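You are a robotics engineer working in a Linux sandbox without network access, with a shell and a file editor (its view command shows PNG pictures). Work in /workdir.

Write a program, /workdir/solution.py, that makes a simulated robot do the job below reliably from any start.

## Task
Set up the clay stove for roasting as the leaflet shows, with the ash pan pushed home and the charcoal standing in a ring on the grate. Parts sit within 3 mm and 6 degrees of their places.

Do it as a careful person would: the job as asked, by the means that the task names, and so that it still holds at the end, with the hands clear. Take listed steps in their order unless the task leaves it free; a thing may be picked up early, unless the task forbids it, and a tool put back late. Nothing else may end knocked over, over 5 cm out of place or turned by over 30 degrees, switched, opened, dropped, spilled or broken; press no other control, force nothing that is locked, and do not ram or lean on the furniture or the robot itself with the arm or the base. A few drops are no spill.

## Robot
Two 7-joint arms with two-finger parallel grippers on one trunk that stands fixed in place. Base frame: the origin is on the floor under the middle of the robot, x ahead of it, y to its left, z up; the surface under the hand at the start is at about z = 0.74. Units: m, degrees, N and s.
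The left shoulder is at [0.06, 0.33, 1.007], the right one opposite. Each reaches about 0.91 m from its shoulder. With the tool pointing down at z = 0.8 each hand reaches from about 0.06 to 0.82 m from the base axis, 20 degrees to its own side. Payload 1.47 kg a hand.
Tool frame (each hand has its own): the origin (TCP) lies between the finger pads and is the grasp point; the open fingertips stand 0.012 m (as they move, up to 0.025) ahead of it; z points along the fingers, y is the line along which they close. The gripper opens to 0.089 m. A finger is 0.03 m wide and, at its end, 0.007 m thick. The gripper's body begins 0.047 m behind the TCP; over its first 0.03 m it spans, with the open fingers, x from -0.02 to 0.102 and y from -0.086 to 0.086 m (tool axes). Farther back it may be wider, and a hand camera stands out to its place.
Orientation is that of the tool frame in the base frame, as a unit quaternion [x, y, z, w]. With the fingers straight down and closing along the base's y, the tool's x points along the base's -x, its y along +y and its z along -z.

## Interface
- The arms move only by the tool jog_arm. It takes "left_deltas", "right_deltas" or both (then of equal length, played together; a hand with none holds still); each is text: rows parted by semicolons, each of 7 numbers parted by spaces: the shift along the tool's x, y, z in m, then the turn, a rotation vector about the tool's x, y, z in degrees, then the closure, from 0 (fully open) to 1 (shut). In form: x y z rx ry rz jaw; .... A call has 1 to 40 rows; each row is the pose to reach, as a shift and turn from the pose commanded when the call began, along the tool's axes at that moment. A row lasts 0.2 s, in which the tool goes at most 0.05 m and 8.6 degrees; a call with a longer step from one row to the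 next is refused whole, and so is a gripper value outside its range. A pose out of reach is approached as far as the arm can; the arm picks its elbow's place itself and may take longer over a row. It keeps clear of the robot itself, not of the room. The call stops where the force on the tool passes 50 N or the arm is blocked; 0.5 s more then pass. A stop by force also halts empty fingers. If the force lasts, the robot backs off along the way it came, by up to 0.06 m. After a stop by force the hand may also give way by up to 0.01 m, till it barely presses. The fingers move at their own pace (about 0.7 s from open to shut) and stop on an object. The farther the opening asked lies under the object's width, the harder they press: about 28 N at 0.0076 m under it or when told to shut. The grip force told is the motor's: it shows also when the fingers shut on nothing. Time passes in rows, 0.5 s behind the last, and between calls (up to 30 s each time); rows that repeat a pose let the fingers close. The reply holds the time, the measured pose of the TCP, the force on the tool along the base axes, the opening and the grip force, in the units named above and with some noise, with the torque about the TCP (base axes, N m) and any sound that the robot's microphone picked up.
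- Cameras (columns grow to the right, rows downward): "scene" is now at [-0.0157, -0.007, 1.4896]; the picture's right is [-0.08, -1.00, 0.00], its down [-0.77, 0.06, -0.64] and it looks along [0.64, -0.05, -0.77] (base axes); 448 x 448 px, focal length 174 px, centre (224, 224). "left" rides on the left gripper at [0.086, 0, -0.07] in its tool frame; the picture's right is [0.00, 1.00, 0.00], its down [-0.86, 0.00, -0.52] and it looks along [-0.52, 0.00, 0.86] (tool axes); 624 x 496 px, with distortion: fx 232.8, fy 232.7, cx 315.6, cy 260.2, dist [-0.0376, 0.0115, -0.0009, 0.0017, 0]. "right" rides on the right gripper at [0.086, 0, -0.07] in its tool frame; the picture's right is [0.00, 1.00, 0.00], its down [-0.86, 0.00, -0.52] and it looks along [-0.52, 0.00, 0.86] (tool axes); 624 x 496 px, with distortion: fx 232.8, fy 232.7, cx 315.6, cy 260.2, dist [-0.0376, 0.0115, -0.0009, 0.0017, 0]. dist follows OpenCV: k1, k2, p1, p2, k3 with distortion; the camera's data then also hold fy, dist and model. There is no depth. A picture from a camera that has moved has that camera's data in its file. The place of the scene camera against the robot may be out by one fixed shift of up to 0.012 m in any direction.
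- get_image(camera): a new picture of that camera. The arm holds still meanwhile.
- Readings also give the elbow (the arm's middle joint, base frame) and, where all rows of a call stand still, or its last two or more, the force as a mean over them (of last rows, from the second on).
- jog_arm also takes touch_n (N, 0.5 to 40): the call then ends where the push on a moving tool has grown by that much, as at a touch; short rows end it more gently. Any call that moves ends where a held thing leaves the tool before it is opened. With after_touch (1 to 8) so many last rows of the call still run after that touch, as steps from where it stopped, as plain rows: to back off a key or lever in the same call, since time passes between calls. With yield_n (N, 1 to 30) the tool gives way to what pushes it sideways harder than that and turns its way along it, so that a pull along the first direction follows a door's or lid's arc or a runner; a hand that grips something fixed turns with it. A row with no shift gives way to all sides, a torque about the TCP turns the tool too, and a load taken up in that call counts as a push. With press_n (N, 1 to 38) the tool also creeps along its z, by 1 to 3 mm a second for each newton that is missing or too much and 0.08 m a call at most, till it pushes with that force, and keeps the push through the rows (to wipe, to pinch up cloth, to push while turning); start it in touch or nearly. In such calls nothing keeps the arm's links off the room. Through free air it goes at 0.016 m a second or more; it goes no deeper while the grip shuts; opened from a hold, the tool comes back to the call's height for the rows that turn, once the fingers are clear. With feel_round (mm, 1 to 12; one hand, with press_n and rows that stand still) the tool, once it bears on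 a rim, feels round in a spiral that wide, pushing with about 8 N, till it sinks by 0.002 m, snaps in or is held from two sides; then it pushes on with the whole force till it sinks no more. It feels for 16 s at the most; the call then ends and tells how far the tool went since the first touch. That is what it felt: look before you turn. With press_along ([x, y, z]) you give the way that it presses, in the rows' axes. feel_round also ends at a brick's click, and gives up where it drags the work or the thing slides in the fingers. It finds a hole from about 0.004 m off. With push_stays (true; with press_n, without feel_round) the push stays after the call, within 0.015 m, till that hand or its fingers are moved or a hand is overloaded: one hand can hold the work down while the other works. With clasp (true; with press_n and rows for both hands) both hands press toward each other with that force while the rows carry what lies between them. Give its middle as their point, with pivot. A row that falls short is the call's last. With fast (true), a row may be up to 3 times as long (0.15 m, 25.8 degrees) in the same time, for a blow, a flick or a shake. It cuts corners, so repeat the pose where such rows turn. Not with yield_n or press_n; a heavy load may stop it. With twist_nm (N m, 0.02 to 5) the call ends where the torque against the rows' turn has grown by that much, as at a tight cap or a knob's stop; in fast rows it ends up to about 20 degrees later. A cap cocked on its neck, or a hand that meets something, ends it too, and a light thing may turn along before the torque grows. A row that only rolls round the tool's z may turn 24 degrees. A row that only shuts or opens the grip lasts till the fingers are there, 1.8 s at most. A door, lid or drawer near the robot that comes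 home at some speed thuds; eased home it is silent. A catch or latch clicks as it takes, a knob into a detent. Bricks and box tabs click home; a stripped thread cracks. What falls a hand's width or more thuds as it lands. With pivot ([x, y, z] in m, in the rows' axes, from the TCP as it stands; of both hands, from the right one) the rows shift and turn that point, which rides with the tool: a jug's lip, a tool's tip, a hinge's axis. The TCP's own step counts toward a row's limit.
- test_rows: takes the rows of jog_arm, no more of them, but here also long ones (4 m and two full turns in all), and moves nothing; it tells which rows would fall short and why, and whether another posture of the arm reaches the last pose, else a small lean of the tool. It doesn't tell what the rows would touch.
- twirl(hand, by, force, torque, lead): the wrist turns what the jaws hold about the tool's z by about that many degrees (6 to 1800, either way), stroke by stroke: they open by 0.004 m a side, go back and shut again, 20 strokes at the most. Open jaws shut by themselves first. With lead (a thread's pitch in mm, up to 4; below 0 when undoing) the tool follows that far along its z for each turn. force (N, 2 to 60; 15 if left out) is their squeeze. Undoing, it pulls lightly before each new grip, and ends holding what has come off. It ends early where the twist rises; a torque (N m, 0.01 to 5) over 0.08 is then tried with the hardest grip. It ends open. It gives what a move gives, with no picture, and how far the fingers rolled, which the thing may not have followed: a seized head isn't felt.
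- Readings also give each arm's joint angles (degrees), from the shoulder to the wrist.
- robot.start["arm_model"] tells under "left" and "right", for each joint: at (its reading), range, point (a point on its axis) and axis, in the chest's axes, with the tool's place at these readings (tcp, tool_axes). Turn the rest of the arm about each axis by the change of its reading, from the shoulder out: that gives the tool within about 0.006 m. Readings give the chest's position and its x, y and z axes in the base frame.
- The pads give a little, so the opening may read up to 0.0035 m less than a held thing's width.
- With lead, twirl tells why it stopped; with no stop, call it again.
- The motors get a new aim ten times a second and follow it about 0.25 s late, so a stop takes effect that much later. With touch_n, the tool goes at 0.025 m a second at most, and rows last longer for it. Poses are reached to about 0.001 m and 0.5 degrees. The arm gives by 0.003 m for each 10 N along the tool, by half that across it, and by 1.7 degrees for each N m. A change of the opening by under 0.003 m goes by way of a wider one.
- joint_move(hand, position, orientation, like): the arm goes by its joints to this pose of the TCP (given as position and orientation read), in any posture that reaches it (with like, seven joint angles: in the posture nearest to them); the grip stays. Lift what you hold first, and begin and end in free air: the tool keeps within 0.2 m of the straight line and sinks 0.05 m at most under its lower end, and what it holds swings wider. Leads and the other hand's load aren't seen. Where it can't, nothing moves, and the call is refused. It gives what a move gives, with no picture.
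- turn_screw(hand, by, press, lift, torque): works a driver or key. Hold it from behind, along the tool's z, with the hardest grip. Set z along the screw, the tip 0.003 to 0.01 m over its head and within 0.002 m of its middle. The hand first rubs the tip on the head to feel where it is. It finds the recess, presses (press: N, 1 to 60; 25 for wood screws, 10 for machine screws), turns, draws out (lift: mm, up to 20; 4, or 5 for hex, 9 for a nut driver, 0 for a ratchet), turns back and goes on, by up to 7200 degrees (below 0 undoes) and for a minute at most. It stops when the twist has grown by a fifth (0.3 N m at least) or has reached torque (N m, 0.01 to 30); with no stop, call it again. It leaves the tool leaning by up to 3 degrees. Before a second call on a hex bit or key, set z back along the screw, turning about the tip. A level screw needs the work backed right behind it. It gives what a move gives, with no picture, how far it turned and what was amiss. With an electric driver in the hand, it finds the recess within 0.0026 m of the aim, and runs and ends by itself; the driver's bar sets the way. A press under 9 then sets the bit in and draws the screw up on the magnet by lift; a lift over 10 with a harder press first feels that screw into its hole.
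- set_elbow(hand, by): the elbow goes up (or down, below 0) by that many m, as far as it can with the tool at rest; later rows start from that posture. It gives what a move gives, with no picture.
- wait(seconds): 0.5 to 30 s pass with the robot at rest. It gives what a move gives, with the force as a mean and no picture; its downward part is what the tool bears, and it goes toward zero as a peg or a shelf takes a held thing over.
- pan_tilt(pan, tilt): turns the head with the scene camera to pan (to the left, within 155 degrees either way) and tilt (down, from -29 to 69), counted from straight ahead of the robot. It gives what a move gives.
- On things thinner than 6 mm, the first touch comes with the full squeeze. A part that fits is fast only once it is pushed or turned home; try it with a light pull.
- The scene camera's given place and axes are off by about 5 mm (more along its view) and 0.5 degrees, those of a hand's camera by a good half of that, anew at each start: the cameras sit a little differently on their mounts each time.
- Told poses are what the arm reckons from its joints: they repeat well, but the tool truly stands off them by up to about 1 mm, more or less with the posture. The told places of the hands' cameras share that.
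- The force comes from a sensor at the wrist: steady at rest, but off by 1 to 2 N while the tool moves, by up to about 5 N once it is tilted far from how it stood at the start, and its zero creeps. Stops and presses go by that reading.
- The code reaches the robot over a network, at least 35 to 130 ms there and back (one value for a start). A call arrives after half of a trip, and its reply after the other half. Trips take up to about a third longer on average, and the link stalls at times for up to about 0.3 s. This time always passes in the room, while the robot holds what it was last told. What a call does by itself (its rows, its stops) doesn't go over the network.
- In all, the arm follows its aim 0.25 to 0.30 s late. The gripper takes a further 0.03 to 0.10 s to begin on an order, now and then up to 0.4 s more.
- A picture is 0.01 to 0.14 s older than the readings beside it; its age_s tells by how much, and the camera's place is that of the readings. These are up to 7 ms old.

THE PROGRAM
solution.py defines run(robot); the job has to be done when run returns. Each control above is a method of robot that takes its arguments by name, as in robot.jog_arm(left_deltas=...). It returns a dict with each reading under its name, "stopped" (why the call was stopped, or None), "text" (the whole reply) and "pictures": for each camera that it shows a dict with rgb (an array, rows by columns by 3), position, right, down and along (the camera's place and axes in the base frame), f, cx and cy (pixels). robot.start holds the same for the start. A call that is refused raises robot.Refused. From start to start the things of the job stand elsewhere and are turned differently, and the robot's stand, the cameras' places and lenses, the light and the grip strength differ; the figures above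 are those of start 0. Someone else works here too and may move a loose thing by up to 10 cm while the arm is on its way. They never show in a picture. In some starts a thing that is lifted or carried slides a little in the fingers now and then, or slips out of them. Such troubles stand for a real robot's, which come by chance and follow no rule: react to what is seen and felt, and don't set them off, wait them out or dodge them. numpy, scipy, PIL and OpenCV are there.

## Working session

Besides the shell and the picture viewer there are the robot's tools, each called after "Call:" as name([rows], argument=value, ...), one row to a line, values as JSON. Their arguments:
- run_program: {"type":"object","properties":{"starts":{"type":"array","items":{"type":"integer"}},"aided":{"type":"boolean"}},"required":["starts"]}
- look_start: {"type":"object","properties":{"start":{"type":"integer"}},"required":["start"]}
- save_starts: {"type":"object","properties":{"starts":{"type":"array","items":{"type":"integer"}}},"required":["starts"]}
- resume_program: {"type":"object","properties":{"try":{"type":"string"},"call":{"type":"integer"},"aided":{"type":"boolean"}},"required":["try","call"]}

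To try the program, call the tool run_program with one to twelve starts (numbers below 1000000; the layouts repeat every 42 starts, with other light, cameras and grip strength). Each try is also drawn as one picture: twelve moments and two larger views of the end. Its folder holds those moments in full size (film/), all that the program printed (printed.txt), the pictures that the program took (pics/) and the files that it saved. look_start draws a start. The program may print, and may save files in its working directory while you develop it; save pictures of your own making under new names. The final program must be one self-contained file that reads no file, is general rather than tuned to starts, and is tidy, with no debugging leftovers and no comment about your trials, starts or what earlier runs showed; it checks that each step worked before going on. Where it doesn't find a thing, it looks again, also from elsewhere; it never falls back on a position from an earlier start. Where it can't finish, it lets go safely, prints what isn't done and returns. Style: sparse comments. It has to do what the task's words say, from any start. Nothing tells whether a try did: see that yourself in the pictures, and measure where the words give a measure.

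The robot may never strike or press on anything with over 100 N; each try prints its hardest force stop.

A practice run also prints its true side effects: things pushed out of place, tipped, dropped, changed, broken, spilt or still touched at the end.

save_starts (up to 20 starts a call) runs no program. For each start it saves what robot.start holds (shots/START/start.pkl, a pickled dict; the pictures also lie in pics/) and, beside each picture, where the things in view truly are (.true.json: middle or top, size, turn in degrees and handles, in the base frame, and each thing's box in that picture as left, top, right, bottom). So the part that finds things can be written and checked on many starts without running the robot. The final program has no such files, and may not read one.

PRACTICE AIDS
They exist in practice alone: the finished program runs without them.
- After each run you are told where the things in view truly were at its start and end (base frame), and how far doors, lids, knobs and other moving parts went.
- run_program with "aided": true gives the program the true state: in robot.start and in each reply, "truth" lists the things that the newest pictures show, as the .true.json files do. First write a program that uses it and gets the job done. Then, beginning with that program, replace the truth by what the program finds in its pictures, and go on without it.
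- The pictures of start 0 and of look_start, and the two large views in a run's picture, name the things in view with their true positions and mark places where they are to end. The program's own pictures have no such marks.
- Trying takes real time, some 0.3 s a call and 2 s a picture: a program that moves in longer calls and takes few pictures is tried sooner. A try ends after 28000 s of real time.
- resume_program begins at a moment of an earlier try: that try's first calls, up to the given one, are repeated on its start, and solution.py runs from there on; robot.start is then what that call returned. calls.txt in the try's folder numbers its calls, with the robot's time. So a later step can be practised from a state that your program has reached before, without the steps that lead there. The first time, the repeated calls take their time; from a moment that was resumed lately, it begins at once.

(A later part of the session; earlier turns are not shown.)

```bash
cd /workdir; cat src/s5_plan.py
```

```text
# ---------------------------------------------------------------- planning

@dataclass(frozen=True, eq=False)
class Seat:
    """Where a part belongs, in the stove's frame, whose -y points out of the ash door."""
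    kind: Kind
    pose: np.ndarray


@dataclass(frozen=True, eq=False)
class Grip:
    """A pose of the tool in a thing's frame, and the thing's width there."""
    pose: np.ndarray
    width: float
    cost: float


@dataclass(frozen=True, eq=False)
class Attitude:
    """A way for a thing to rest, with the grips that shift it like this and those that tip it into a better one."""
    pose: np.ndarray
    shifting: list
    tipping: list = ()
    better: 'Attitude' = None


Hold = namedtuple('Hold', 'cost arm grip')
Move = namedtuple('Move', 'cost arm grip thing goal seat')

SEATS = ([Seat(PAN, upright((0, -0.049, 0.014))), Seat(GRATE, upright((0, 0, 0.075)))] +
         [Seat(BRIQUETTE, upright(0.041 * heading(angle) + 0.088 * UP, angle)) for angle in range(0, 360, 60)] +
         [Seat(REST, upright((*pin, 0.150))) for pin in PINS] + [Seat(GRILL, upright((0, 0, 0.174)))])
PAN_NOSE = np.array([0, 0.089, 0])
PAN_ENTRY = frame((0, -0.148, 0.003))
PAN_LIFT = frame((0, 0, 0.003))
PITCHES = (0, 15, -15, 30, -30, 42, -42, 52, -52)
SPARE = 0.016
PLAY = 0.007
FOREARM_SHELL = np.vstack([at_height(polygon(0.08, 12), -0.03), at_height(polygon(0.05, 8), -0.068), -0.08 * UP])
ROOM = np.array([[0.5, 0, 0.5, 0, 3, 0, TABLE], [0, -0.33, 0, 0.33, 0.035, 0, 2]] + [[0.06, y, 0.06, y, 0.07, 0, 2] for y in (-0.33, 0.33)])


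def pinches(centre, low, width, yaws, pitches=PITCHES, ahead=0.0085, cost=0.0):
    """Grips on the upright line through centre, with the lowest corner of the fingers at low."""
    grips = []
    for yaw, pitch in itertools.product(yaws, pitches):
        z = low + ahead * math.cos(math.radians(pitch)) + 0.015 * abs(math.sin(math.radians(pitch)))
        pose = tool_pose((*centre[:2], z), yaw, pitch) @ frame((0, 0, ahead - fingertip(width)))
        grips.append(Grip(pose, width, cost + (pitch / 25) ** 2))
    return grips


PUSHING = pinches(HANDLE.mean(0), 0.005, 0.018, [90], [28, 38], cost=-1.2)
GRIPS = {
    STOVE: [grip for angle in range(0, 360, 30) if angle % 120 != 90
            for grip in pinches(0.088 * heading(angle), 0.130, 0.024, (angle + 90, angle - 90), PITCHES[:5])],
    PAN: (PUSHING + pinches(HANDLE.mean(0), 0.005, 0.018, (90, -90), cost=0.5) + pinches((0, 0.02), 0.005, 0.055, (90, -90)) +
          pinches((0, 0.0875), 0.008, 0.003, (0, 180), PITCHES[:5], cost=3)),
    GRATE: pinches((0, 0), 0.017, 0.018, range(0, 360, 20)),
    BRIQUETTE: pinches((0, 0), 0.0365, 0.031, range(30, 360, 60)),
    REST: pinches((0, 0), 0.008, 0.024, range(0, 360, 20)),
    GRILL: pinches((0, 0), 0.008, 0.008, (0, 180))}
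TIPPING = {BRIQUETTE: pinches((0, 0), 0.028, 0.035, (0, 180), (35, -35, 45, -45, 55, -55), ahead=0.001, cost=-2),
           REST: pinches((0, 0), 0.003, 0.024, (0, 180), (45, -45), ahead=-0.0025, cost=-2)}


def resting(pose, grips):
    """Grips on a thing that rests in this pose, in its own frame."""
    return [replace(grip, pose=inverse(pose) @ grip.pose) for grip in grips]


def across(kind, pose):
    grips = []
    for solid in Thing(kind, pose).solids():
        centre, size = solid.mean(0), np.ptp(solid, axis=0).round(3)
        for width, yaws in ((size[0], (90, -90)), (size[1], () if kind is PAN else (0, 180))):
            grips += pinches(centre, centre[2] - 0.007, width, yaws, cost=10 * width)
    return resting(pose, grips)


def by_the_handle(pose):
    """Slanting grips, with which the pan can also hang nose down."""
    handle = carried(pose, PAN.solids[1])
    centre, width = handle.mean(0), np.ptp(handle[:, 0]).round(3)
    return resting(pose, [grip for way in (1, -1) for depth in (0.008, 0.004) for grip in pinches(
        centre, centre[2] - depth, width, [90 * way], way * np.array([38, 45, 52]), ahead=0.005, cost=-250 * depth)])


@lru_cache(maxsize=None)
def attitudes(kind):
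    standing, side, end = Attitude(np.eye(4), GRIPS[kind]), halfway(kind), end_over_end(kind)
    if kind is PAN:
        nose = Attitude(side, [], by_the_handle(PAN_ON_TABLE[0]), standing)
        return [standing, nose] + [Attitude(pose, across(kind, pose), by_the_handle(pose), nose) for pose in PAN_ON_TABLE[1:]]
    if kind not in TIPPING:
        return [standing]
    lying = Attitude(side, across(kind, side), TIPPING[kind], standing)
    return [standing, lying, Attitude(end, across(kind, end), resting(end, TIPPING[kind]), lying)]


def attitude_of(thing):
    return max(attitudes(thing.kind), key=lambda attitude: attitude.pose[2, :3] @ thing.pose[2, :3])


def aspects(thing):
    """The poses that look the same as a thing's own but are tipped in another direction."""
    turns = [np.eye(4)]
    if thing.kind is BRIQUETTE:
        turns.append(end_over_end(BRIQUETTE))
    elif thing.kind is REST and tilt_of(thing.pose) > 130:
        turns = [upright((0, 0, 0), turn) for turn in range(0, 360, 30)]
    return [Thing(thing.kind, thing.pose @ turn) for turn in turns]


@lru_cache(maxsize=None)
def hand_points(width):
    points = []
    for index, (front, back) in enumerate(hand_parts(width)):
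        pitch = 0.008 if index < 6 else 0.02
        sides = (front[1] - front[0], front[3] - front[0], back[0] - front[0])
        for u, v, w in itertools.product(*(np.linspace(0, 1, 2 + int(np.linalg.norm(side) / pitch)) for side in sides)):
            if {u, v, w} & {0, 1}:
                corners = front + w * (back - front)
                points.append(corners[0] + u * (corners[1] - corners[0]) + v * (corners[3] - corners[0]))
    return np.array(points)


def arm_points(arm, pose, opening):
    """Points on the hand, and on the lower half of the wrist and forearm."""
    posture = arm.posture(pose)
    spine = posture.wrist - np.arange(0, 0.1, 0.04)[:, None] * posture.forearm
    return np.vstack([carried(pose, hand_points(round(opening, 3))), (spine[:, None] + FOREARM_SHELL).reshape(-1, 3)])


def beside(places, bulks):
    """How far each place, given as a complex number, lies beside each bulk."""
    offset = places[:, None] - bulks[:, :2] @ (1, 1j)
    along = (bulks[:, 2:4] - bulks[:, :2]) @ (1, 1j)
    share = np.clip((offset * np.conj(along)).real / (np.abs(along) ** 2 + 1e-12), 0, 1)
    return np.abs(np.abs(offset - share * along) - bulks[:, 5]) - bulks[:, 4]


def gaps(points, bulks):
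    """For each bulk, how far the points stay beside it or, counting double, above it."""
    places = points[:, :2] @ (1, 1j)
    middle = places.mean(keepdims=True)
    result = np.maximum(beside(middle, bulks)[0] - np.abs(places - middle).max(), 2 * (points[:, 2].min() - bulks[:, 6]))
    near = result < 0.05
    result[near] = np.maximum(beside(places, bulks[near]), 2 * (points[:, 2:] - bulks[near, 6])).min(0)
    return result


def strain(arm, pose):
    """A cost for poses near the arm's limits, infinite beyond them."""
    posture = arm.posture(pose, 0.642)
    if posture is None or posture.stretch < 0.23 or abs(posture.joints[6]) > 165:
        return math.inf
    return ((max(0, posture.stretch - 0.57) / 0.05) ** 2 + max(0, 0.26 - posture.stretch) / 0.04 +
            max(0, abs(posture.joints[6]) - 120) / 30 + max(0, posture.joints[0] - 40) / 20)


def hover_over(kind, pose, seat):
    """How high a part is held over its place: clear of the stove, if it goes there or hangs low."""
    if kind is PAN and pose[2, 1] < -0.7:
        return 0.2
    return HOVER if seat is None or kind is PAN else max(0.04, TABLE + 0.178 - pose[2, 3])


def opening_for(grip, thing):
    """Room to spare for taking a thing, except for one that stands in the stove."""
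    return grip.width + (PLAY if thing.kind is BRIQUETTE and thing.place[2] > TABLE + 0.07 else SPARE)


class Scene:
    """The obstacles to a hand that moves one thing."""

    def __init__(self, things):
        self.bulks = np.vstack([ROOM] + [thing.bulks() for thing in things])
        self.known = {}

    def visit(self, arm, grip, thing, taking, seat=None):
        """The cost of taking the thing from its pose, or of leaving it there; infinite if that is not possible."""
        pose = thing.pose @ grip.pose
        key = (arm.name, taking, grip.width, (np.round(pose, 4) + 0.0).tobytes())
            self.known[key] = self.reckon(arm, grip, thing, pose, taking, seat)

    def reckon(self, arm, grip, thing, pose, taking, seat):
        cost = strain(arm, pose)
        opening = opening_for(grip, thing) if taking else grip.width + PLAY
        stations = cost < math.inf and arm.way_up(pose, hover_over(thing.kind, thing.pose, seat))
        if not stations or strain(arm, stations[-1]) == math.inf:
            return math.inf
        gap = gaps(arm_points(arm, pose, opening), self.bulks).min()
        for station in stations:
            if gap > 0.002 and apart(station[:3, 3], pose[:3, 3]) > 0:
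                points = arm_points(arm, station, opening)
                if thing.kind is not STOVE:
                    points = np.vstack([points, thing.solids()[0] + station[:3, 3] - pose[:3, 3]])
                gap = min(gap, gaps(points, self.bulks).min() - 0.002)
        return cost + max(0, 0.012 - gap) / 0.006 if gap > 0.002 else math.inf


def channel(arm, grip, stove_pose):
    """The cost of pushing the pan in with this grip, and the points that hand and pan sweep meanwhile."""
    home = stove_pose @ SEATS[0].pose
    pans = [blend(home @ PAN_ENTRY, home @ PAN_LIFT, share) for share in np.linspace(0, 1, 6)]
    cost = max(strain(arm, pan @ grip.pose) for pan in pans)
    way_down = cost < math.inf and arm.way_up(pans[-1] @ grip.pose, HOVER) and arm.way_up(pans[0] @ grip.pose, HOVER)
    if not way_down or np.ptp([arm.posture(pan @ grip.pose).joints[6] for pan in pans]) > 90:
        return math.inf, None
    noses = [carried(station @ inverse(grip.pose), PAN_NOSE) for station in way_down]
    if any(nose[2] < TABLE + 0.22 and apart(nose, stove_pose[:3, 3]) < 0.105 for nose in noses):
        return math.inf, None
    points = [np.vstack([arm_points(arm, pan @ grip.pose, grip.width + PLAY), *Thing(PAN, pan).solids()]) for pan in pans]
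    return cost, np.vstack(points)


class World:
    """What stands where, and what to move next."""

    def __init__(self, arms):
        self.arms = arms
        self.stove, self.fixtures, self.loose, self.seated = None, [], [], set()
        self.failures, self.wedged = Counter(), []

    def vacant(self):
        return [seat for seat in SEATS if seat not in self.seated]

    def sitting(self, seat):
        return Thing(seat.kind, self.stove.pose @ seat.pose)

    def things(self, *without):
        things = [self.stove, *self.fixtures, *self.loose, *(self.sitting(seat) for seat in SEATS if seat in self.seated)]
        return [thing for thing in things if thing not in without]

    def listed(self, thing):
        return min(self.loose, key=lambda other: apart(other.middle(), thing.middle()))

    def floor(self, place):
        return floor_at(place, [thing for thing in self.fixtures if thing.kind is TRAY])

    def bare_pins(self):
        return [seat.pose[:2, 3] for seat in self.vacant() if seat.kind is REST]

    def in_door(self, thing):
        return thing.kind is PAN and apart(carried(thing.pose, PAN_NOSE), self.stove.place) < 0.08

    def seat_under(self, thing):
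        """The vacant seat that a part has only just missed, if there is one."""
        return next((seat for seat in self.vacant() if seat.kind is thing.kind and not thing.lying and
                     np.linalg.norm(self.sitting(seat).place - thing.place) < 0.012), None)

    def leans(self, thing):
        """Whether a thing lies, or stands partly on something else."""
        if thing.lying or thing.kind not in TIPPING or thing.place[2] > TRAY_RIM:
            return thing.lying
        bulks = np.vstack([other.bulks() for other in self.things(thing, self.stove) if other.kind not in TIPPING])
        bulks = bulks[(bulks[:, 6] > TRAY_FLOOR + 0.002) & (bulks[:, 6] < TRAY_RIM + 0.01)]
        return len(bulks) > 0 and beside(thing.place[None, :2] @ (1, 1j), bulks).min() < thing.kind.bulks[0][6] - 0.003

    def holds(self, thing, grips, ignoring=()):
        scene = Scene(self.things(thing, *ignoring, self.stove if self.in_door(thing) else None))
        holds = [Hold(grip.cost + self.failures[arm, grip] + scene.visit(arm, grip, thing, True), arm, grip)
                 for arm in self.arms for grip in grips]
        return sorted((hold for hold in holds if hold.cost < math.inf), key=lambda hold: hold.cost)

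    def finishes(self, scene, arm, grip, kind):
        """The ways to seat a thing that is held like this, as cost, goal and seat."""
        if kind is PAN:
            cost, points = channel(arm, grip, self.stove.pose) if grip in PUSHING else (math.inf, None)
            others = [thing for thing in self.things(self.stove) if thing.kind is not PAN]
            if cost < math.inf and gaps(points, Scene(others).bulks).min() > 0.003:
                yield cost, self.sitting(SEATS[0]).pose, SEATS[0]
            return
        for seat in self.vacant():
            for turn in np.arange(0, 360, kind.period) if seat.kind is kind else ():
                goal = self.sitting(seat).pose @ upright((0, 0, 0), turn)
                cost = scene.visit(arm, grip, Thing(kind, goal), False, seat)
                if cost < math.inf:
                    yield cost, goal, seat

    def direct(self, thing, limit):
        """The best move of a thing straight to a seat that costs less than limit."""
        scene, best = Scene(self.things(thing)), None
        for cost, arm, grip in self.holds(thing, GRIPS[thing.kind]) if not self.leans(thing) else ():
            if cost >= limit:
                break
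            for extra, goal, seat in self.finishes(scene, arm, grip, thing.kind):
                if cost + extra < limit:
                    limit, best = cost + extra, Move(cost + extra, arm, grip, thing, goal, seat)
        return best

    def adjust(self, thing, seat):
        """The move that shifts a part onto the seat it has missed, with the fingers halfway between both places."""
        pose = self.sitting(seat).pose
        goal = upright(pose[:3, 3], thing.yaw - wrap(thing.yaw - yaw_of(pose), thing.kind.period))
        shift = (inverse(thing.pose) @ goal)[:3, 3] / 2
        for cost, arm, grip in self.holds(Thing(thing.kind, goal), GRIPS[thing.kind], [thing]):
            closing = grip.pose[:3, 1]
            return Move(cost, arm, replace(grip, pose=shifted(grip.pose, shift - (shift @ closing) * closing)), thing, goal, seat)
        return None

    def spots(self, thing, attitude, keep_clear):
        """Free poses among the things on the table with their costs, the roomiest and nearest first."""
        sides = [other.place[1] for other in self.things(thing)]
        places = np.array(list(itertools.product(np.arange(0.28, 0.71, 0.025), np.arange(min(sides), max(sides), 0.025))))
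        bulks = np.vstack([other.bulks() for other in self.things(thing)] + keep_clear)
        bulks = bulks[bulks[:, 6] > TRAY_FLOOR + 0.002]
        bulks[:, 4] += np.clip((bulks[:, 6] - TRAY_RIM) * 0.3, 0, 0.04)
        shape = Thing(thing.kind, attitude.pose).bulks()
        track = np.vstack([np.linspace(row[:2], row[2:4], 5) for row in shape]) @ (1, 1j)
        spots = []
        for yaw in range(0, 360, 30):
            if yaw == 0 or track.any():
                points = places @ (1, 1j) + track[:, None] * np.exp(1j * math.radians(yaw))
                rooms = np.min([beside(row, bulks).min(1) - radius for row, radius in zip(points, np.repeat(shape[:, 4], 5))], 0)
            costs = (np.maximum(0, 0.05 - rooms) / 0.02 + np.maximum(0, 0.37 - places[:, 0]) / 0.06 +
                     np.linalg.norm(places - thing.place[:2], axis=1) / 0.4)
            spots += [(cost, *place, yaw) for cost, place in zip(costs[rooms > 0.012], places[rooms > 0.012])]
        return sorted(spots)

    def relay(self, thing, keep_clear=None):
        """The best move to a free place: one from which a seat can be reached, or one out of keep_clear."""
        attitude = attitude_of(thing)
        return (attitude.better and self.transfer(thing, aspects(thing), attitude.tipping, attitude.better, keep_clear) or
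                self.transfer(thing, [thing], attitude.shifting, attitude, keep_clear))

    def transfer(self, thing, looks, grips, attitude, keep_clear):
        """The best of these grips on any look of a thing, and the best place to leave it in this attitude."""
        kind, scene = thing.kind, Scene(self.things(thing))
        starts = [(look, hold) for look in looks for hold in self.holds(look, grips, [thing])]
        starts = sorted(starts, key=lambda start: start[1].cost)
        starts = [start for arm in self.arms for start in [start for start in starts if start[1].arm is arm][:3]]
        onward = attitude.tipping or [grip for grip in GRIPS[kind] if kind is PAN or grip.cost < 0.5]
        finishers = [Hold(grip.cost, arm, grip) for arm in self.arms for grip in onward]
        if starts and keep_clear is None and not attitude.better:
            finishers = [Hold(cost + self.failures[arm, grip] + min(way[0] for way in ways), arm, grip) for cost, arm, grip in finishers
                         for ways in [list(self.finishes(scene, arm, grip, kind))] if ways]
        finishers = sorted(finishers, key=lambda hold: hold.cost)
        best, limit = None, math.inf
        least = min((hold.cost for _, hold in starts), default=math.inf) + min((hold.cost for hold in finishers), default=math.inf)
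        for place_cost, x, y, yaw in self.spots(thing, attitude, keep_clear or []) if least < math.inf else ():
            if least + place_cost > limit - 1:
                break
            there = Thing(kind, upright((x, y, self.floor((x, y))), yaw) @ attitude.pose)
            cost, start, hold = min(((hold.cost + scene.visit(hold.arm, hold.grip, there, False), start, hold) for start, hold in starts),
                                    key=lambda option: option[0])
            for finish, arm, grip in finishers:
                if place_cost + cost + finish >= limit - 0.3:
                    break
                total = place_cost + cost + finish + scene.visit(arm, grip, there, True)
                if total < limit:
                    limit, best = total, Move(total, hold.arm, hold.grip, start, there.pose, None)
        return best

    def unblock(self, thing):
        """A move that takes a small neighbour out of the way of a grip."""
        small = [other for other in self.loose if other.kind in TIPPING and other is not thing]
        grips = attitude_of(thing).shifting or attitude_of(thing).tipping
        for _, arm, grip in self.holds(thing, grips, small)[:5]:
            points = arm_points(arm, thing.pose @ grip.pose, opening_for(grip, thing))
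            for other in small:
                if gaps(points, other.bulks()).min() < 0.006:
                    if move := self.relay(other, [np.array([[*thing.place[:2], *points.mean(0)[:2], 0.12, 0, TRAY_RIM]])]):
                        return move
        return None

    def elbow_room(self, thing):
        """For some good grips on a thing, where hand and wrist are lower than the stove's top."""
        others = [other for other in self.loose if other.kind in TIPPING] + [self.stove]
        clouds = [arm_points(arm, thing.pose @ grip.pose, opening_for(grip, thing))
                  for _, arm, grip in self.holds(thing, GRIPS[thing.kind], others)[:30]]
        return [points[points[:, 2] < TABLE + 0.17, :2] @ (1, 1j) for points in clouds]

    def stove_choices(self):
        """Poses for the stove, by the trouble of dragging it there and of fetching things to it."""
        stove, choices = self.stove, []
        for place in [stove.place[:2]] + list(itertools.product(np.arange(0.38, 0.68, 0.015), np.arange(-0.3, 0.45, 0.015))):
            way = apart(place, stove.place)
            for turn in range(-180, 180, 10):
                stays = way == 0 and turn == 0
                serving = [arm for arm in self.arms if apart(arm.shoulder, place) < (0.622 if stays else 0.605)]
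                if serving and way < 0.35:
                    relays = sum(all(apart(arm.shoulder, thing.place) > 0.76 for arm in serving) for thing in self.loose)
                    choices.append((0.03 * relays + (0 if stays else 0.06 + way + 0.0007 * abs(turn)), tuple(place), turn, stays))
        return sorted(choices)

    def stove_goal(self, stuck):
        """Where the stove should stand, the things that are in the way of that, and the room to keep clear."""
        stove, best, limit = self.stove, None, math.inf
        others = self.things(stove)
        bulks = [ROOM[1:]] + [thing.bulks() for thing in others]
        owners = np.repeat(np.array([None] + others), [len(rows) for rows in bulks])
        bulks = np.vstack(bulks)
        low = bulks[:, 6] < TRAY_RIM + 0.002
        dragged, rooms = {}, {thing: self.elbow_room(thing) for thing in self.loose}
        for cost, place, turn, stays in self.stove_choices():
            if cost >= limit:
                break
            if place not in dragged:
                track = np.linspace(stove.place[:2], place, 12)
                distances = beside(track @ (1, 1j), bulks)
                dragged[place] = set(owners[distances.min(0) < np.minimum(distances[0] - 0.002, np.where(low, 0.088, 0.12))])
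                needed = 0.105 if place == tuple(stove.place[:2]) else 0.12
                dragged[place] |= {thing for thing, clouds in rooms.items()
                                   if clouds and all(np.abs(cloud - complex(*place)).min() < needed for cloud in clouds)}
            if cost + 0.04 * len(dragged[place]) >= limit or not dragged[place] <= set(self.loose) - stuck:
                continue
            pose = upright((*place, TABLE), stove.yaw + turn)
            for arm, grip in itertools.product(self.arms, PUSHING):
                effort, points = channel(arm, grip, pose)
                if effort > (2.5 - max(0, self.failures[arm, grip] - 0.7) if stays else 1.5):
                    continue
                margin = 0.004 if stays else np.where(low, 0.004, 0.018)
                blockers = dragged[place] | {thing for thing in owners[gaps(points, bulks) < margin] if not thing or thing.kind is not PAN}
                total = cost + 0.02 * (effort + grip.cost) + sum(0.04 if thing and thing.kind in TIPPING else 0.1 for thing in blockers)
                if total < limit and blockers <= set(self.loose) - stuck:
                    limit, best = total, (None if stays else pose, blockers, pose)
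        return best

    def drag(self, goal):
        """The best grip for sliding the stove to goal, or at least a part of the way."""
        stove = self.stove
        scene, holds = Scene(self.things(stove)), self.holds(stove, GRIPS[STOVE])
        for share in (1, 0.7, 0.45, 0.25):
            moves = []
            end = blend(stove.pose, goal, share)
            for cost, arm, grip in holds:
                poses = [blend(stove.pose, end, part) @ grip.pose for part in np.linspace(0, 1.1, 12)]
                effort = max(strain(arm, pose) for pose in poses)
                if effort < math.inf and np.abs(np.diff([arm.posture(pose).joints[6] for pose in poses])).max() < 60:
                    gap = min(gaps(arm_points(arm, pose, 0.03), scene.bulks).min() for pose in poses[::2])
                    if gap > 0.01:
                        moves.append(Move(cost + effort + scene.visit(arm, grip, Thing(STOVE, end), True), arm, grip, stove, end, None))
            best = min(moves, key=lambda move: move.cost, default=None)
            if best and best.cost < math.inf:
                return best
        return None

    def make_room(self):
        """The next move towards a stove that both the hands and the pan can get at, or None if it stands well."""
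        stuck = set()
        while choice := self.stove_goal(stuck):
            goal, blockers, pose = choice
            door = carried(pose, np.array([[0, 0, 0], [0, -0.42, 0]]))
            keep_clear = [np.array([[*door[0, :2], *door[1, :2], 0.055, 0, 0.77], [*pose[:2, 3], *self.stove.place[:2], 0.11, 0, 0.89]])]
            for thing in blockers:
                if move := self.relay(thing, keep_clear):
                    return move
            if not blockers:
                return None if goal is None else self.drag(goal)
            stuck |= blockers
        return None

    def next_move(self):
        kind = self.vacant()[0].kind
        things = [thing for thing in self.loose if thing.kind is kind and all(apart(thing.place, place) > 0.015 for place in self.wedged)]
        things.sort(key=lambda thing: apart(thing.place, self.stove.place))
        if any(map(self.in_door, things)):
            return self.direct(things[0], math.inf)
        for thing in things:
            if kind is PAN and thing.lying and (move := self.relay(thing) or self.relay(thing, []) or self.unblock(thing)):
                return move
        if kind is PAN and (move := self.make_room()):
            return move
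        for thing in things:
            if (seat := self.seat_under(thing)) and (move := self.adjust(thing, seat)):
                return move
        for thing in things:
            if move := self.direct(thing, 4):
                return move
        for thing in things:
            relay = self.relay(thing)
            if move := self.direct(thing, relay.cost + 1.5 if relay else math.inf) or relay:
                return move
        return next(filter(None, map(self.unblock, things)), None)
```

```bash
cd /workdir; cat src/s1_arm.py src/s2_view.py; cat dev/rec.py
```

```text
# ---------------------------------------------------------------- arms

Posture = namedtuple('Posture', 'joints wrist forearm stretch')


class Arm:
    """One arm: what it can reach, its moves, and the pose it was last told to take."""

    UPPER, FORE, REACH, WRIST, OFFSET = 0.2977, 0.3512, 0.6485, 0.2468, 0.076

    def __init__(self, robot, name):
        self.robot, self.name = robot, name
        self.side = 1 if name == 'left' else -1
        self.shoulder = np.add(robot.start['chest position'], robot.start['arm_model'][name]['point'][0])
        self.note(robot.start)
        self.pose, self.opening, self.tare = self.measured, FULL_WIDTH, self.load
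        self.mount, self.calibrated, self.seats = np.eye(4), False, []

    def note(self, reply):
        axes = Rotation.from_quat(reply[f'{self.name}_orientation']).as_matrix()
        self.measured = frame(reply[f'{self.name}_position'], axes)
        self.width, self.joints = reply[f'{self.name}_width'], np.array(reply[f'{self.name}_joint angles'])
        self.load = -reply[f'{self.name}_wrist_force'][2]
        return reply['stopped']

    def posture(self, pose, reach=REACH):
        """Roughly the elbow-up posture that takes the tool to pose, or None if it is out of reach."""
        x, z = pose[:3, 0], pose[:3, 2]
        flange = pose[:3, 3] - self.WRIST * z - self.shoulder
        out = unit(flange - (flange @ z) * z)
        wrist = flange - self.OFFSET * out
        stretch = math.sqrt(wrist @ wrist)
        roll = math.degrees(math.atan2(cross(out, x) @ z, out @ x))
        if not 0.19 < stretch < reach or abs(roll) > 172:
            return None
        bend = math.acos((stretch ** 2 - self.UPPER ** 2 - self.FORE ** 2) / (2 * self.UPPER * self.FORE))
        rise = math.atan2(self.FORE * math.sin(bend), self.UPPER + self.FORE * math.cos(bend))
        lean = math.acos(wrist[2] / stretch) - rise - 0.177
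        nod = math.acos(wrist @ z / stretch) - (bend - rise + 0.222)
        joints = np.r_[-self.side * bearing(wrist), np.degrees([lean, 0, bend + 0.4, 0, nod]), -self.side * roll]
        return Posture(joints, wrist + self.shoulder, z * math.cos(nod) + out * math.sin(nod), stretch)

    def way_up(self, pose, hover, reach=0.644):
        """Stations from hover straight over pose to travelling height, drawn in where the reach demands."""
        inward = -heading(bearing(pose[:3, 3] - self.shoulder))
        climb = max(hover, TRAVEL - pose[2, 3])
        stations, back = [], 0.0
        for rise in np.linspace(hover, climb, 1 + math.ceil((climb - hover) / 0.06)):
            while not self.posture(shifted(pose, inward * back + UP * rise), 0.63 if stations else reach):
                back += 0.006
                if back > 0.12 or not stations:
                    return None
            stations.append(shifted(pose, inward * back + UP * rise))
        return stations

    def travel(self, pose):
        posture = self.posture(pose)
        if posture is None:
            raise Trouble(f'the {self.name} hand cannot reach there')
        if not self.by_joints(pose, posture):
            self.slide(*self.detour(pose, posture))
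            self.by_joints(pose, posture)

    def by_joints(self, pose, posture):
        try:
            reply = self.robot.joint_move(hand=self.name, position=pose[:3, 3].tolist(), like=posture.joints.tolist(),
                                          orientation=Rotation.from_matrix(pose[:3, :3]).as_quat().tolist())
        except self.robot.Refused:
            return False
        self.arrive(pose, self.note(reply))
        return True

    def detour(self, pose, posture):
        """Stations to pose at an easy reach, turning the way round that the wrist's roll allows."""
        change = posture.joints - self.joints
        needed = self.side * (change[6] - change[0])
        turn = math.radians(needed + wrap(bearing(pose[:3, 1]) - bearing(self.pose[:3, 1]) - needed))
        unturned, stations = frame(pose[:3, 3], spin(UP, -turn) @ pose[:3, :3]), []
        for share in np.arange(1, 6) / 6:
            station = nudged(blend(self.pose, unturned, share), np.r_[0, 0, 0, share * turn * UP])
            flange = station[:3, 3] - self.WRIST * station[:3, 2] - self.shoulder
            out = math.hypot(*flange[:2])
            stations.append(shifted(station, (np.clip(out, 0.42, 0.6) - out) * heading(bearing(flange))))
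        return stations + [pose]

    def arrive(self, pose, stopped):
        if stopped or np.linalg.norm(self.measured[:3, 3] - pose[:3, 3]) > 0.012:
            self.pose = self.measured
            raise Trouble(f'a thing slipped out of the {self.name} hand' if stopped and 'left the tool' in stopped else
                          f'the {self.name} arm stopped short')
        self.pose = pose

    def jog(self, poses, **options):
        """Plays poses as rows from the commanded one and tells why it stopped, if it did."""
        rows = []
        for pose in poses:
            step = inverse(self.pose) @ pose
            turn = Rotation.from_matrix(step[:3, :3]).as_rotvec(degrees=True)
            rows.append(' '.join(f'{value:.5f}' for value in (*step[:3, 3], *turn, 1 - self.opening / FULL_WIDTH)))
        try:
            return self.note(self.robot.jog_arm(**{f'{self.name}_deltas': '; '.join(rows)}, **options))
        except self.robot.Refused as refusal:
            raise Trouble(f'a move of the {self.name} arm was refused') from refusal

    def path(self, stations, pace):
        return [pose for start, end in zip([self.pose, *stations], stations) for pose in between(start, end, pace)]

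    def slide(self, *stations):
        self.follow(self.path(stations, 0.035))

    def follow(self, poses):
        for first in range(0, len(poses), 40):
            rows = poses[first:first + 40]
            self.arrive(rows[-1], self.jog(rows))

    def probe(self, force, *stations):
        """A slow move through the stations that ends at a touch; tells whether there was one."""
        stopped = self.jog(self.path(stations, 0.01), touch_n=force)
        if not stopped or "row's line" not in stopped:
            self.arrive(stations[-1], stopped)
            return False
        poses = [self.pose] + self.path(stations, 0.0003)
        self.pose = min(poses, key=lambda pose: np.linalg.norm(pose[:3, 3] - self.measured[:3, 3]))
        return True

    def feel_home(self):
        """Presses down and feels round until what the hand holds sinks into place."""
        self.jog([self.pose] * 3, press_n=8, feel_round=3, press_along=(-self.pose[2, :3]).tolist())
        self.pose = self.measured

    def rise(self, straight=HOVER):
        if self.pose[2, 3] < TRAVEL - 0.003:
            ways = (self.way_up(self.pose, hover, self.REACH) for hover in (straight, 0.002))
            self.slide(*next(filter(None, ways), [shifted(self.pose, 0.1 * UP)]))

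    def descend(self, pose, hover, free):
        """Down to hover over pose: briskly while the tool is above the height free, then feeling its way."""
        stations = self.way_up(pose, hover, self.REACH)
        if not stations:
            raise Trouble(f'the {self.name} hand cannot reach there')
        self.travel(stations[-1])
        brisk = [station for station in stations[-2::-1] if station[2, 3] > free]
        wary = stations[-2::-1][len(brisk):]
        if brisk:
            self.slide(*brisk)
        if wary and self.probe(5, *wary):
            raise Trouble('something is in the way')
        self.tare = self.load

    def heft(self):
        """The weight that a short lift takes up."""
        self.slide(shifted(self.pose, 0.006 * UP))
        return self.load - self.tare

    def grip(self, opening):
        if opening != self.opening:
            self.opening = opening
            self.jog([self.pose])

    def look(self, picture=None):
        picture = picture or self.robot.get_image(camera=self.name)['pictures'][self.name]
        told = camera_pose(picture)
        self.seats.append(inverse(self.measured) @ told)
        seat = np.median(self.seats, 0)
        seat = frame(seat[:3, 3], Rotation.from_matrix(seat[:3, :3]).as_matrix())
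        return View(picture, told @ inverse(seat), self.width, self.mount)


# ---------------------------------------------------------------- pictures and edges

DARK, LIGHT, CLAY, PLAIN, EITHER, COAL = range(6)


def camera_pose(picture):
    axes = np.array([picture[key] for key in ('right', 'down', 'along')]).T
    return frame(picture['position'], Rotation.from_matrix(axes).as_matrix())


class View:
    """One picture of a hand camera, with the pose and opening of the hand that took it."""

    def __init__(self, picture, tool, width, mount):
        self.rgb = picture['rgb']
        self.told = camera_pose(picture)
        self.focal = np.array([picture['f'], picture.get('fy', picture['f'])])
        self.centre = np.array([picture['cx'], picture['cy']])
        self.dist = picture.get('dist', np.zeros(5))
        self.tool, self.width = tool, width
        self.remount(mount)

    def remount(self, mount):
        self.pose = self.told @ mount
        self.eye = self.pose[:3, 3]
        self.__dict__.pop('free', None)

    def project(self, points):
        local = (points - self.eye) @ self.pose[:3, :3]
        depth = np.maximum(local[..., 2], 0.5 * np.hypot(local[..., 0], local[..., 1]) + 1e-9)
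        x, y = local[..., 0] / depth, local[..., 1] / depth
        k1, k2, p1, p2, k3 = self.dist
        r2 = x * x + y * y
        gain = 1 + r2 * (k1 + r2 * (k2 + r2 * k3))
        u = x * gain + 2 * p1 * x * y + p2 * (r2 + 2 * x * x)
        v = y * gain + p1 * (r2 + 2 * y * y) + 2 * p2 * x * y
        return np.stack([u, v], -1) * self.focal + self.centre

    def cover(self, bodies, grow=3):
        """Mask of the pixels that show any of these convex bodies."""
        mask = np.zeros(self.rgb.shape[:2], np.uint8)
        for corners in bodies:
            cv2.fillConvexPoly(mask, cv2.convexHull(np.round(self.project(corners)).astype(np.int32)), 1)
        return cv2.dilate(mask, np.ones((2 * grow + 1,) * 2, np.uint8))

    @cached_property
    def free(self):
        bodies = [carried(self.tool, np.vstack(part)) for part in hand_parts(round(self.width, 4))[:14]]
        mask = 1 - self.cover(bodies)
        mask[:3] = mask[-3:] = mask[:, :3] = mask[:, -3:] = 0
        return mask

    @cached_property
    def colours(self):
        """Brightness, redness and greyness, with the camera's colour cast taken out."""
        rgb = self.rgb.astype(np.float32)
        some = rgb[::4, ::4].reshape(-1, 3)
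        level = some.mean(1)
        grey = some[(level > 45) & (level < 235) & (some[:, 0] < 1.35 * some[:, 2])]
        if len(grey) > 100:
            rgb /= np.median(grey / grey.mean(1, keepdims=True), 0)
        red, blue = rgb[..., 0], rgb[..., 2]
        return np.dstack([rgb.mean(2), red - blue, blue - 0.45 * red])

    @cached_property
    def grain(self):
        rough = cv2.GaussianBlur(self.colours, (0, 0), 0.7) - cv2.GaussianBlur(self.colours, (0, 0), 2.0)
        return 1.5 * np.median(np.abs(rough[::3, ::3]), (0, 1)) + 0.3

    @staticmethod
    def read(image, pixels, smooth=True):
        pixels = pixels.astype(np.float32)
        return cv2.remap(image, pixels[..., 0], pixels[..., 1], cv2.INTER_LINEAR if smooth else cv2.INTER_NEAREST)


def lines(starts, ends, outward, cue):
    """Straight edges as rows of start, end, direction to the outside and what the inside looks like."""
    starts = np.atleast_2d(starts)
    return np.c_[starts, np.atleast_2d(ends), np.broadcast_to(outward, starts.shape), np.full(len(starts), cue)]


def loop(outline, z, cue):
    starts = at_height(outline, z)
    ends = np.roll(starts, -1, 0)
    return lines(starts, ends, np.cross(ends - starts, UP), cue)


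def prism(outline, z0, z1, eye, cue):
    """The outline of a prism as seen from eye or, with no cue to tell it by, all its visible edges."""
    shown = np.logical_or if cue == EITHER else np.not_equal
    low, high = loop(outline, z0, cue), loop(outline, z1, cue)
    facing = np.einsum('ij,ij->i', eye - low[:, :3], low[:, 6:9]) > 0
    sides = shown(facing, np.roll(facing, 1))
    edges = np.vstack([high[shown(facing, eye[2] > z1)], low[shown(facing, eye[2] < z0)],
                       lines(low[sides, :3], high[sides, :3], UP, cue)])
    edges[:, 6:9] = (edges[:, :3] + edges[:, 3:6]) / 2 - np.r_[outline.mean(0), (z0 + z1) / 2]
    return edges


def spread(view, edges, pose, spacing):
    """Points along the edges, with their pixels and the outward normals in the picture."""
    length = np.linalg.norm(view.project(carried(pose, edges[:, 3:6])) - view.project(carried(pose, edges[:, :3])), axis=1)
    marks = np.arange(spacing / 2, length.sum(), spacing)
    which = np.searchsorted(np.cumsum(length), marks)
    edges = edges[which]
    along = edges[:, 3:6] - edges[:, :3]
    points = edges[:, 3:6] - along * ((np.cumsum(length)[which] - marks) / length[which])[:, None]
    pixels, ahead, outside = (view.project(carried(pose, points + step)) for step in (0, 0.01 * along, 0.001 * edges[:, 6:9]))
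    normals = (ahead - pixels)[:, ::-1] * (1, -1)
    normals /= np.linalg.norm(normals, axis=1, keepdims=True) + 1e-12
    normals *= np.where(np.sum(normals * (outside - pixels), 1) < 0, -1, 1)[:, None]
    return points, pixels, normals, edges[:, 9].astype(int)


def find_edges(view, edges, pose, reach, mask):
    """For points on the model's edges: the nearest clear edge in the picture, across the edge."""
    points, pixels, normals, cues = spread(view, edges, pose, 2.5)
    if len(points):
        seen = view.read(mask, pixels[:, None], False)[:, 0] > 0
        points, pixels, normals, cues = points[seen], pixels[seen], normals[seen], cues[seen]
    if not len(points):
        return points, pixels, normals, np.zeros(0)
    offsets = np.arange(-reach - 1.5, reach + 1.51, 0.5)
    across = pixels[:, None] + normals[:, None] * offsets[:, None]
    sideways = (normals[:, ::-1] * (1, -1))[:, None]
    colours = sum(view.read(view.colours, across + step * sideways) for step in (-1, 0, 1)) / 3
    rows = np.arange(len(points))
    channel = np.array([0, 0, 1, 1, 0, 2])[cues]
    profile = colours[rows, :, channel]
    rise = profile[:, 4:] - profile[:, :-4]
    rise = np.where((cues == EITHER)[:, None], np.abs(rise), rise * np.array([1, -1, -1, 1, 1, -1])[cues, None])
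    strength = rise / (view.grain[channel][:, None] + 0.012 * colours[:, 2:-2, 0])
    peak = (rise[:, 1:-1] >= rise[:, :-2]) & (rise[:, 1:-1] > rise[:, 2:])
    merit = np.sqrt(np.maximum(strength[:, 1:-1], 0)) * peak * np.exp(-0.7 * (offsets[3:-3] / reach) ** 2)
    best = merit.argmax(1) + 1
    before, top, after = (rise[rows, best + k] for k in (-1, 0, 1))
    offset = offsets[2:-2][best] + np.clip(0.25 * (after - before) / (2 * top - before - after + 1e-6), -0.25, 0.25)
    weight = np.clip((strength[rows, best] - 1.2) / 4, 0, 1) * peak[rows, best - 1]
    return points, pixels + normals * offset[:, None], normals, weight


def fit(views, model, place, leeway, reaches, masks=None):
    """Moves a model until its edges lie on those in the pictures.

    place(values, view) is the model's pose for a twist, whose six values may be about leeway in size.
    Returns the twist and the share of the visible edges that were found.
    """
    leeway = np.array(leeway, float)
    loose = np.flatnonzero(leeway)
    values = np.zeros(6)
    masks = masks or [view.free for view in views]
    for reach in reaches:
        found = []
        for view, mask in zip(views, masks):
            pose = place(values, view)
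            found.append(find_edges(view, model(carried(inverse(pose), view.eye)), pose, reach, mask))
        weight = np.concatenate([edges[3] for edges in found])
        if len(weight) < 12:
            return values, 0.0

        def misses(values):
            return np.concatenate([np.sum((view.project(carried(place(values, view), points)) - pixels) * normals, 1)
                                   for view, (points, pixels, normals, _) in zip(views, found)])

        miss = misses(values)
        slope = np.array([(misses(values + 1e-5 * np.eye(6)[k]) - miss) / 1e-5 for k in loose]).T
        prior = np.diag(1 / leeway[loose] ** 2)
        step = np.zeros(len(loose))
        for scale in np.geomspace(reach, max(0.5, reach / 5), 5):
            trust = weight / (1 + ((miss + slope @ step) / scale) ** 2) ** 2
            step = -np.linalg.solve(slope.T @ (slope * trust[:, None]) + prior,
                                    slope.T @ (trust * miss) + prior @ values[loose])
        values[loose] += step
    return values, float(np.mean(np.minimum(2 * weight, 1) * (np.abs(miss + slope @ step) < 1.2)))


def finger_edges(width):
    half, tip = width / 2, fingertip(width)
    rows = np.array([[-15.3, 0.2, -34, -15.3, 0.2, -3, 0, -1, 0], [-12, 0.2, -0.7, 12, 0.2, -0.7, 0, -1, 1],
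                     [15, 2.5, -1.8, 15, 5.5, -1.8, 0, 0, 1], [15.3, 6.9, -8, 15.3, 6.9, -3, 0, 1, 0],
                     [7.4, 13.8, -26, 7.4, 13.8, -12, 0, 1, 0]])
    starts, ends = rows[:, :3] / 1000 + (0, half, tip), rows[:, 3:6] / 1000 + (0, half, tip)
    return np.vstack([lines(starts * flip, ends * flip, rows[:, 6:] * flip, DARK) for flip in ((1, 1, 1), (1, -1, 1))])


def calibrate(views):
    """How the camera truly sits on its hand, from where the fingers show in its pictures."""
    everywhere = [np.ones(view.rgb.shape[:2], np.uint8) for view in views]
    edges = finger_edges(np.median([view.width for view in views]))
    mount = np.eye(4)
    for turn, reaches in ((0, (24, 16, 10, 6, 4)), (0.003, (4, 2.5, 2))):
        for view in views:
            view.remount(mount)
        values, share = fit(views, lambda eye: edges, lambda x, view: view.pose @ twist(x) @ inverse(view.pose) @ view.tool,
                            (0.003, 0.003, 0.006, turn, turn, turn), reaches, everywhere)
        mount = mount @ inverse(twist(values))
    return mount, share


# ---- development recorder
import sys, pickle, time, traceback
_L = dict(views=[], fits=[], moves=[]); _T = []; _S = dict(t=0.0, truth=None)
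def _who(n=2):
    f = sys._getframe(n)
    while f.f_code.co_name.startswith(('<', '_')) or f.f_code.co_name in ('refit', 'overlook', 'arrive', 'jog', 'follow', 'by_joints'): f = f.f_back
    return f.f_code.co_name
def _t(*a): _T.append(f"{_S['t']:6.1f} " + ' '.join(str(x) for x in a))
def _p(P): return f"({P[0,3]:.4f},{P[1,3]:.4f},{P[2,3]:.4f},{yaw_of(P):.1f})"
class _Robot:
    def __init__(s, r): s.r = r; s.start = r.start; s.Refused = r.Refused; s.n = 0
    def __getattr__(s, k):
        def f(**kw):
            s.n += 1
            try: r = getattr(s.r, k)(**kw)
            except s.Refused as e:
                _t('   REFUSED', k, str(e)[:200]); raise
            _S['t'] = r.get('time_s', _S['t'])
            if k == 'get_image': _S['truth'] = r.get('truth'); _S['pic'] = r['pictures'][kw['camera']]
            else:
                h = kw.get('hand') or ('left' if 'left_deltas' in kw else 'right')
                heard = [l for l in r['text'].split('\n') if 'heard' in l]
                _t(f'   #{s.n}', _who(), h[0], np.round(r[h + '_position'], 4).tolist(), 'w', r[h + '_width'], 'F', r[h + '_wrist_force'], 'M', r[h + '_moment'], 'j7', r[h + '_joint angles'][6],
                   ('TOUCH' if "row's line" in r['stopped'] else r['stopped'][:120]) if r['stopped'] else '', *heard)
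            return r
        return f
_look = Arm.look
def _look2(self, picture=None):
    v = _look(self, picture); p = dict(picture or _S['pic']); p['rgb'] = cv2.imencode('.png', p['rgb'])[1]
    v.index = len(_L['views']); _L['views'].append(dict(pic=p, hand=self.name, tool=v.tool, width=v.width, tag=_who(), truth=_S['truth']))
    _t('   view', v.index, self.name[0], _who()); return v
Arm.look = _look2
_refit, _fit = refit, fit
def refit(thing, views, *a, **k):
    r = _refit(thing, views, *a, **k); w = _who()
    if w not in ('settle', 'likeness'):
        _L['fits'].append(dict(who=w, kind=thing.kind.name, before=thing.pose, after=r[0].pose, share=r[1], views=[v.index for v in views]))
        d = inverse(thing.pose) @ r[0].pose
        _t('   fit', w, thing.kind.name, _p(r[0].pose), f'{r[1]:.2f}', 'd', np.round(d[:3, 3] * 1000, 1).tolist(), f'{yaw_of(d):.1f}')
    return r
def fit(views, *a, **k):
    r = _fit(views, *a, **k); w = sys._getframe(1).f_code.co_name
    if w in ('calibrate',):
        _t('   fit', w, np.round(r[0][:3] * 1000, 1).tolist(), np.round(np.degrees(r[0][3:]), 1).tolist(), f'{r[1]:.2f}')
    if w == 'in_hand': _S.setdefault('shares', []).append(round(r[1], 2))
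    return r
_in_hand = Job.in_hand
def _in_hand2(self, move, held, view):
    _S['shares'] = []; r = _in_hand(self, move, held, view); d = r @ inverse(held); x = np.r_[d[:3, 3], Rotation.from_matrix(d[:3, :3]).as_rotvec()]
    _t('   fit in_hand', np.round(x[:3] * 1000, 1).tolist(), np.round(np.degrees(x[3:]), 1).tolist(), _S['shares'])
    _L['fits'].append(dict(who='in_hand', kind=move.thing.kind.name, before=held, values=x, share=max(_S['shares']), views=[view.index])); return r
Job.in_hand = _in_hand2
_next = World.next_move
def _next2(self):
    t = time.process_time(); snap = [(th.kind.name, th.pose) for th in [self.stove, *self.fixtures, *self.loose]]; mv = _next(self)
    _L['moves'].append(dict(world=snap, seated=[SEATS.index(x) for x in self.seated]))
    if mv: _t('MOVE', mv.thing.kind.name, 'LYING' * mv.thing.lying, mv.arm.name, _p(mv.thing.pose), '->', _p(mv.goal), 'seat', SEATS.index(mv.seat) if mv.seat else None, 'pitch', round(180 - tilt_of(mv.thing.pose @ mv.grip.pose)), 'w', mv.grip.width, f'cost {mv.cost:.1f} {time.process_time() - t:.1f}s')
    else: _t('NO MOVE')
    return mv
World.next_move = _next2
_parts = Job.find_parts
def _parts2(self, survey, least):
    r = _parts(self, survey, least); _t('SURVEY', r, *[th.kind.name[:4] + 'L' * th.lying + 'I' * (tilt_of(th.pose) > 130) + f'({th.place[0]:.3f},{th.place[1]:.3f},{th.yaw:.0f})' for th in [self.world.stove, *self.world.fixtures, *self.world.loose]]); return r
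Job.find_parts = _parts2
_print, _run, _init = print, run, Job.__init__
def print(*a): _t('PRINT', *a); _print(*a)
def _init2(self, robot): _init(self, robot); _S['job'] = self
Job.__init__ = _init2
def run(robot):
    _S['truth'] = robot.start.get('truth')
    try: _run(_Robot(robot))
    except Exception:
        _t(traceback.format_exc()); _print(traceback.format_exc()[-600:])
    finally:
        _L['mounts'] = {a.name: a.mount for a in _S['job'].arms}
        open('trace.txt', 'w').write('\n'.join(_T) + '\n'); pickle.dump(_L, open('log.pkl', 'wb'))
```

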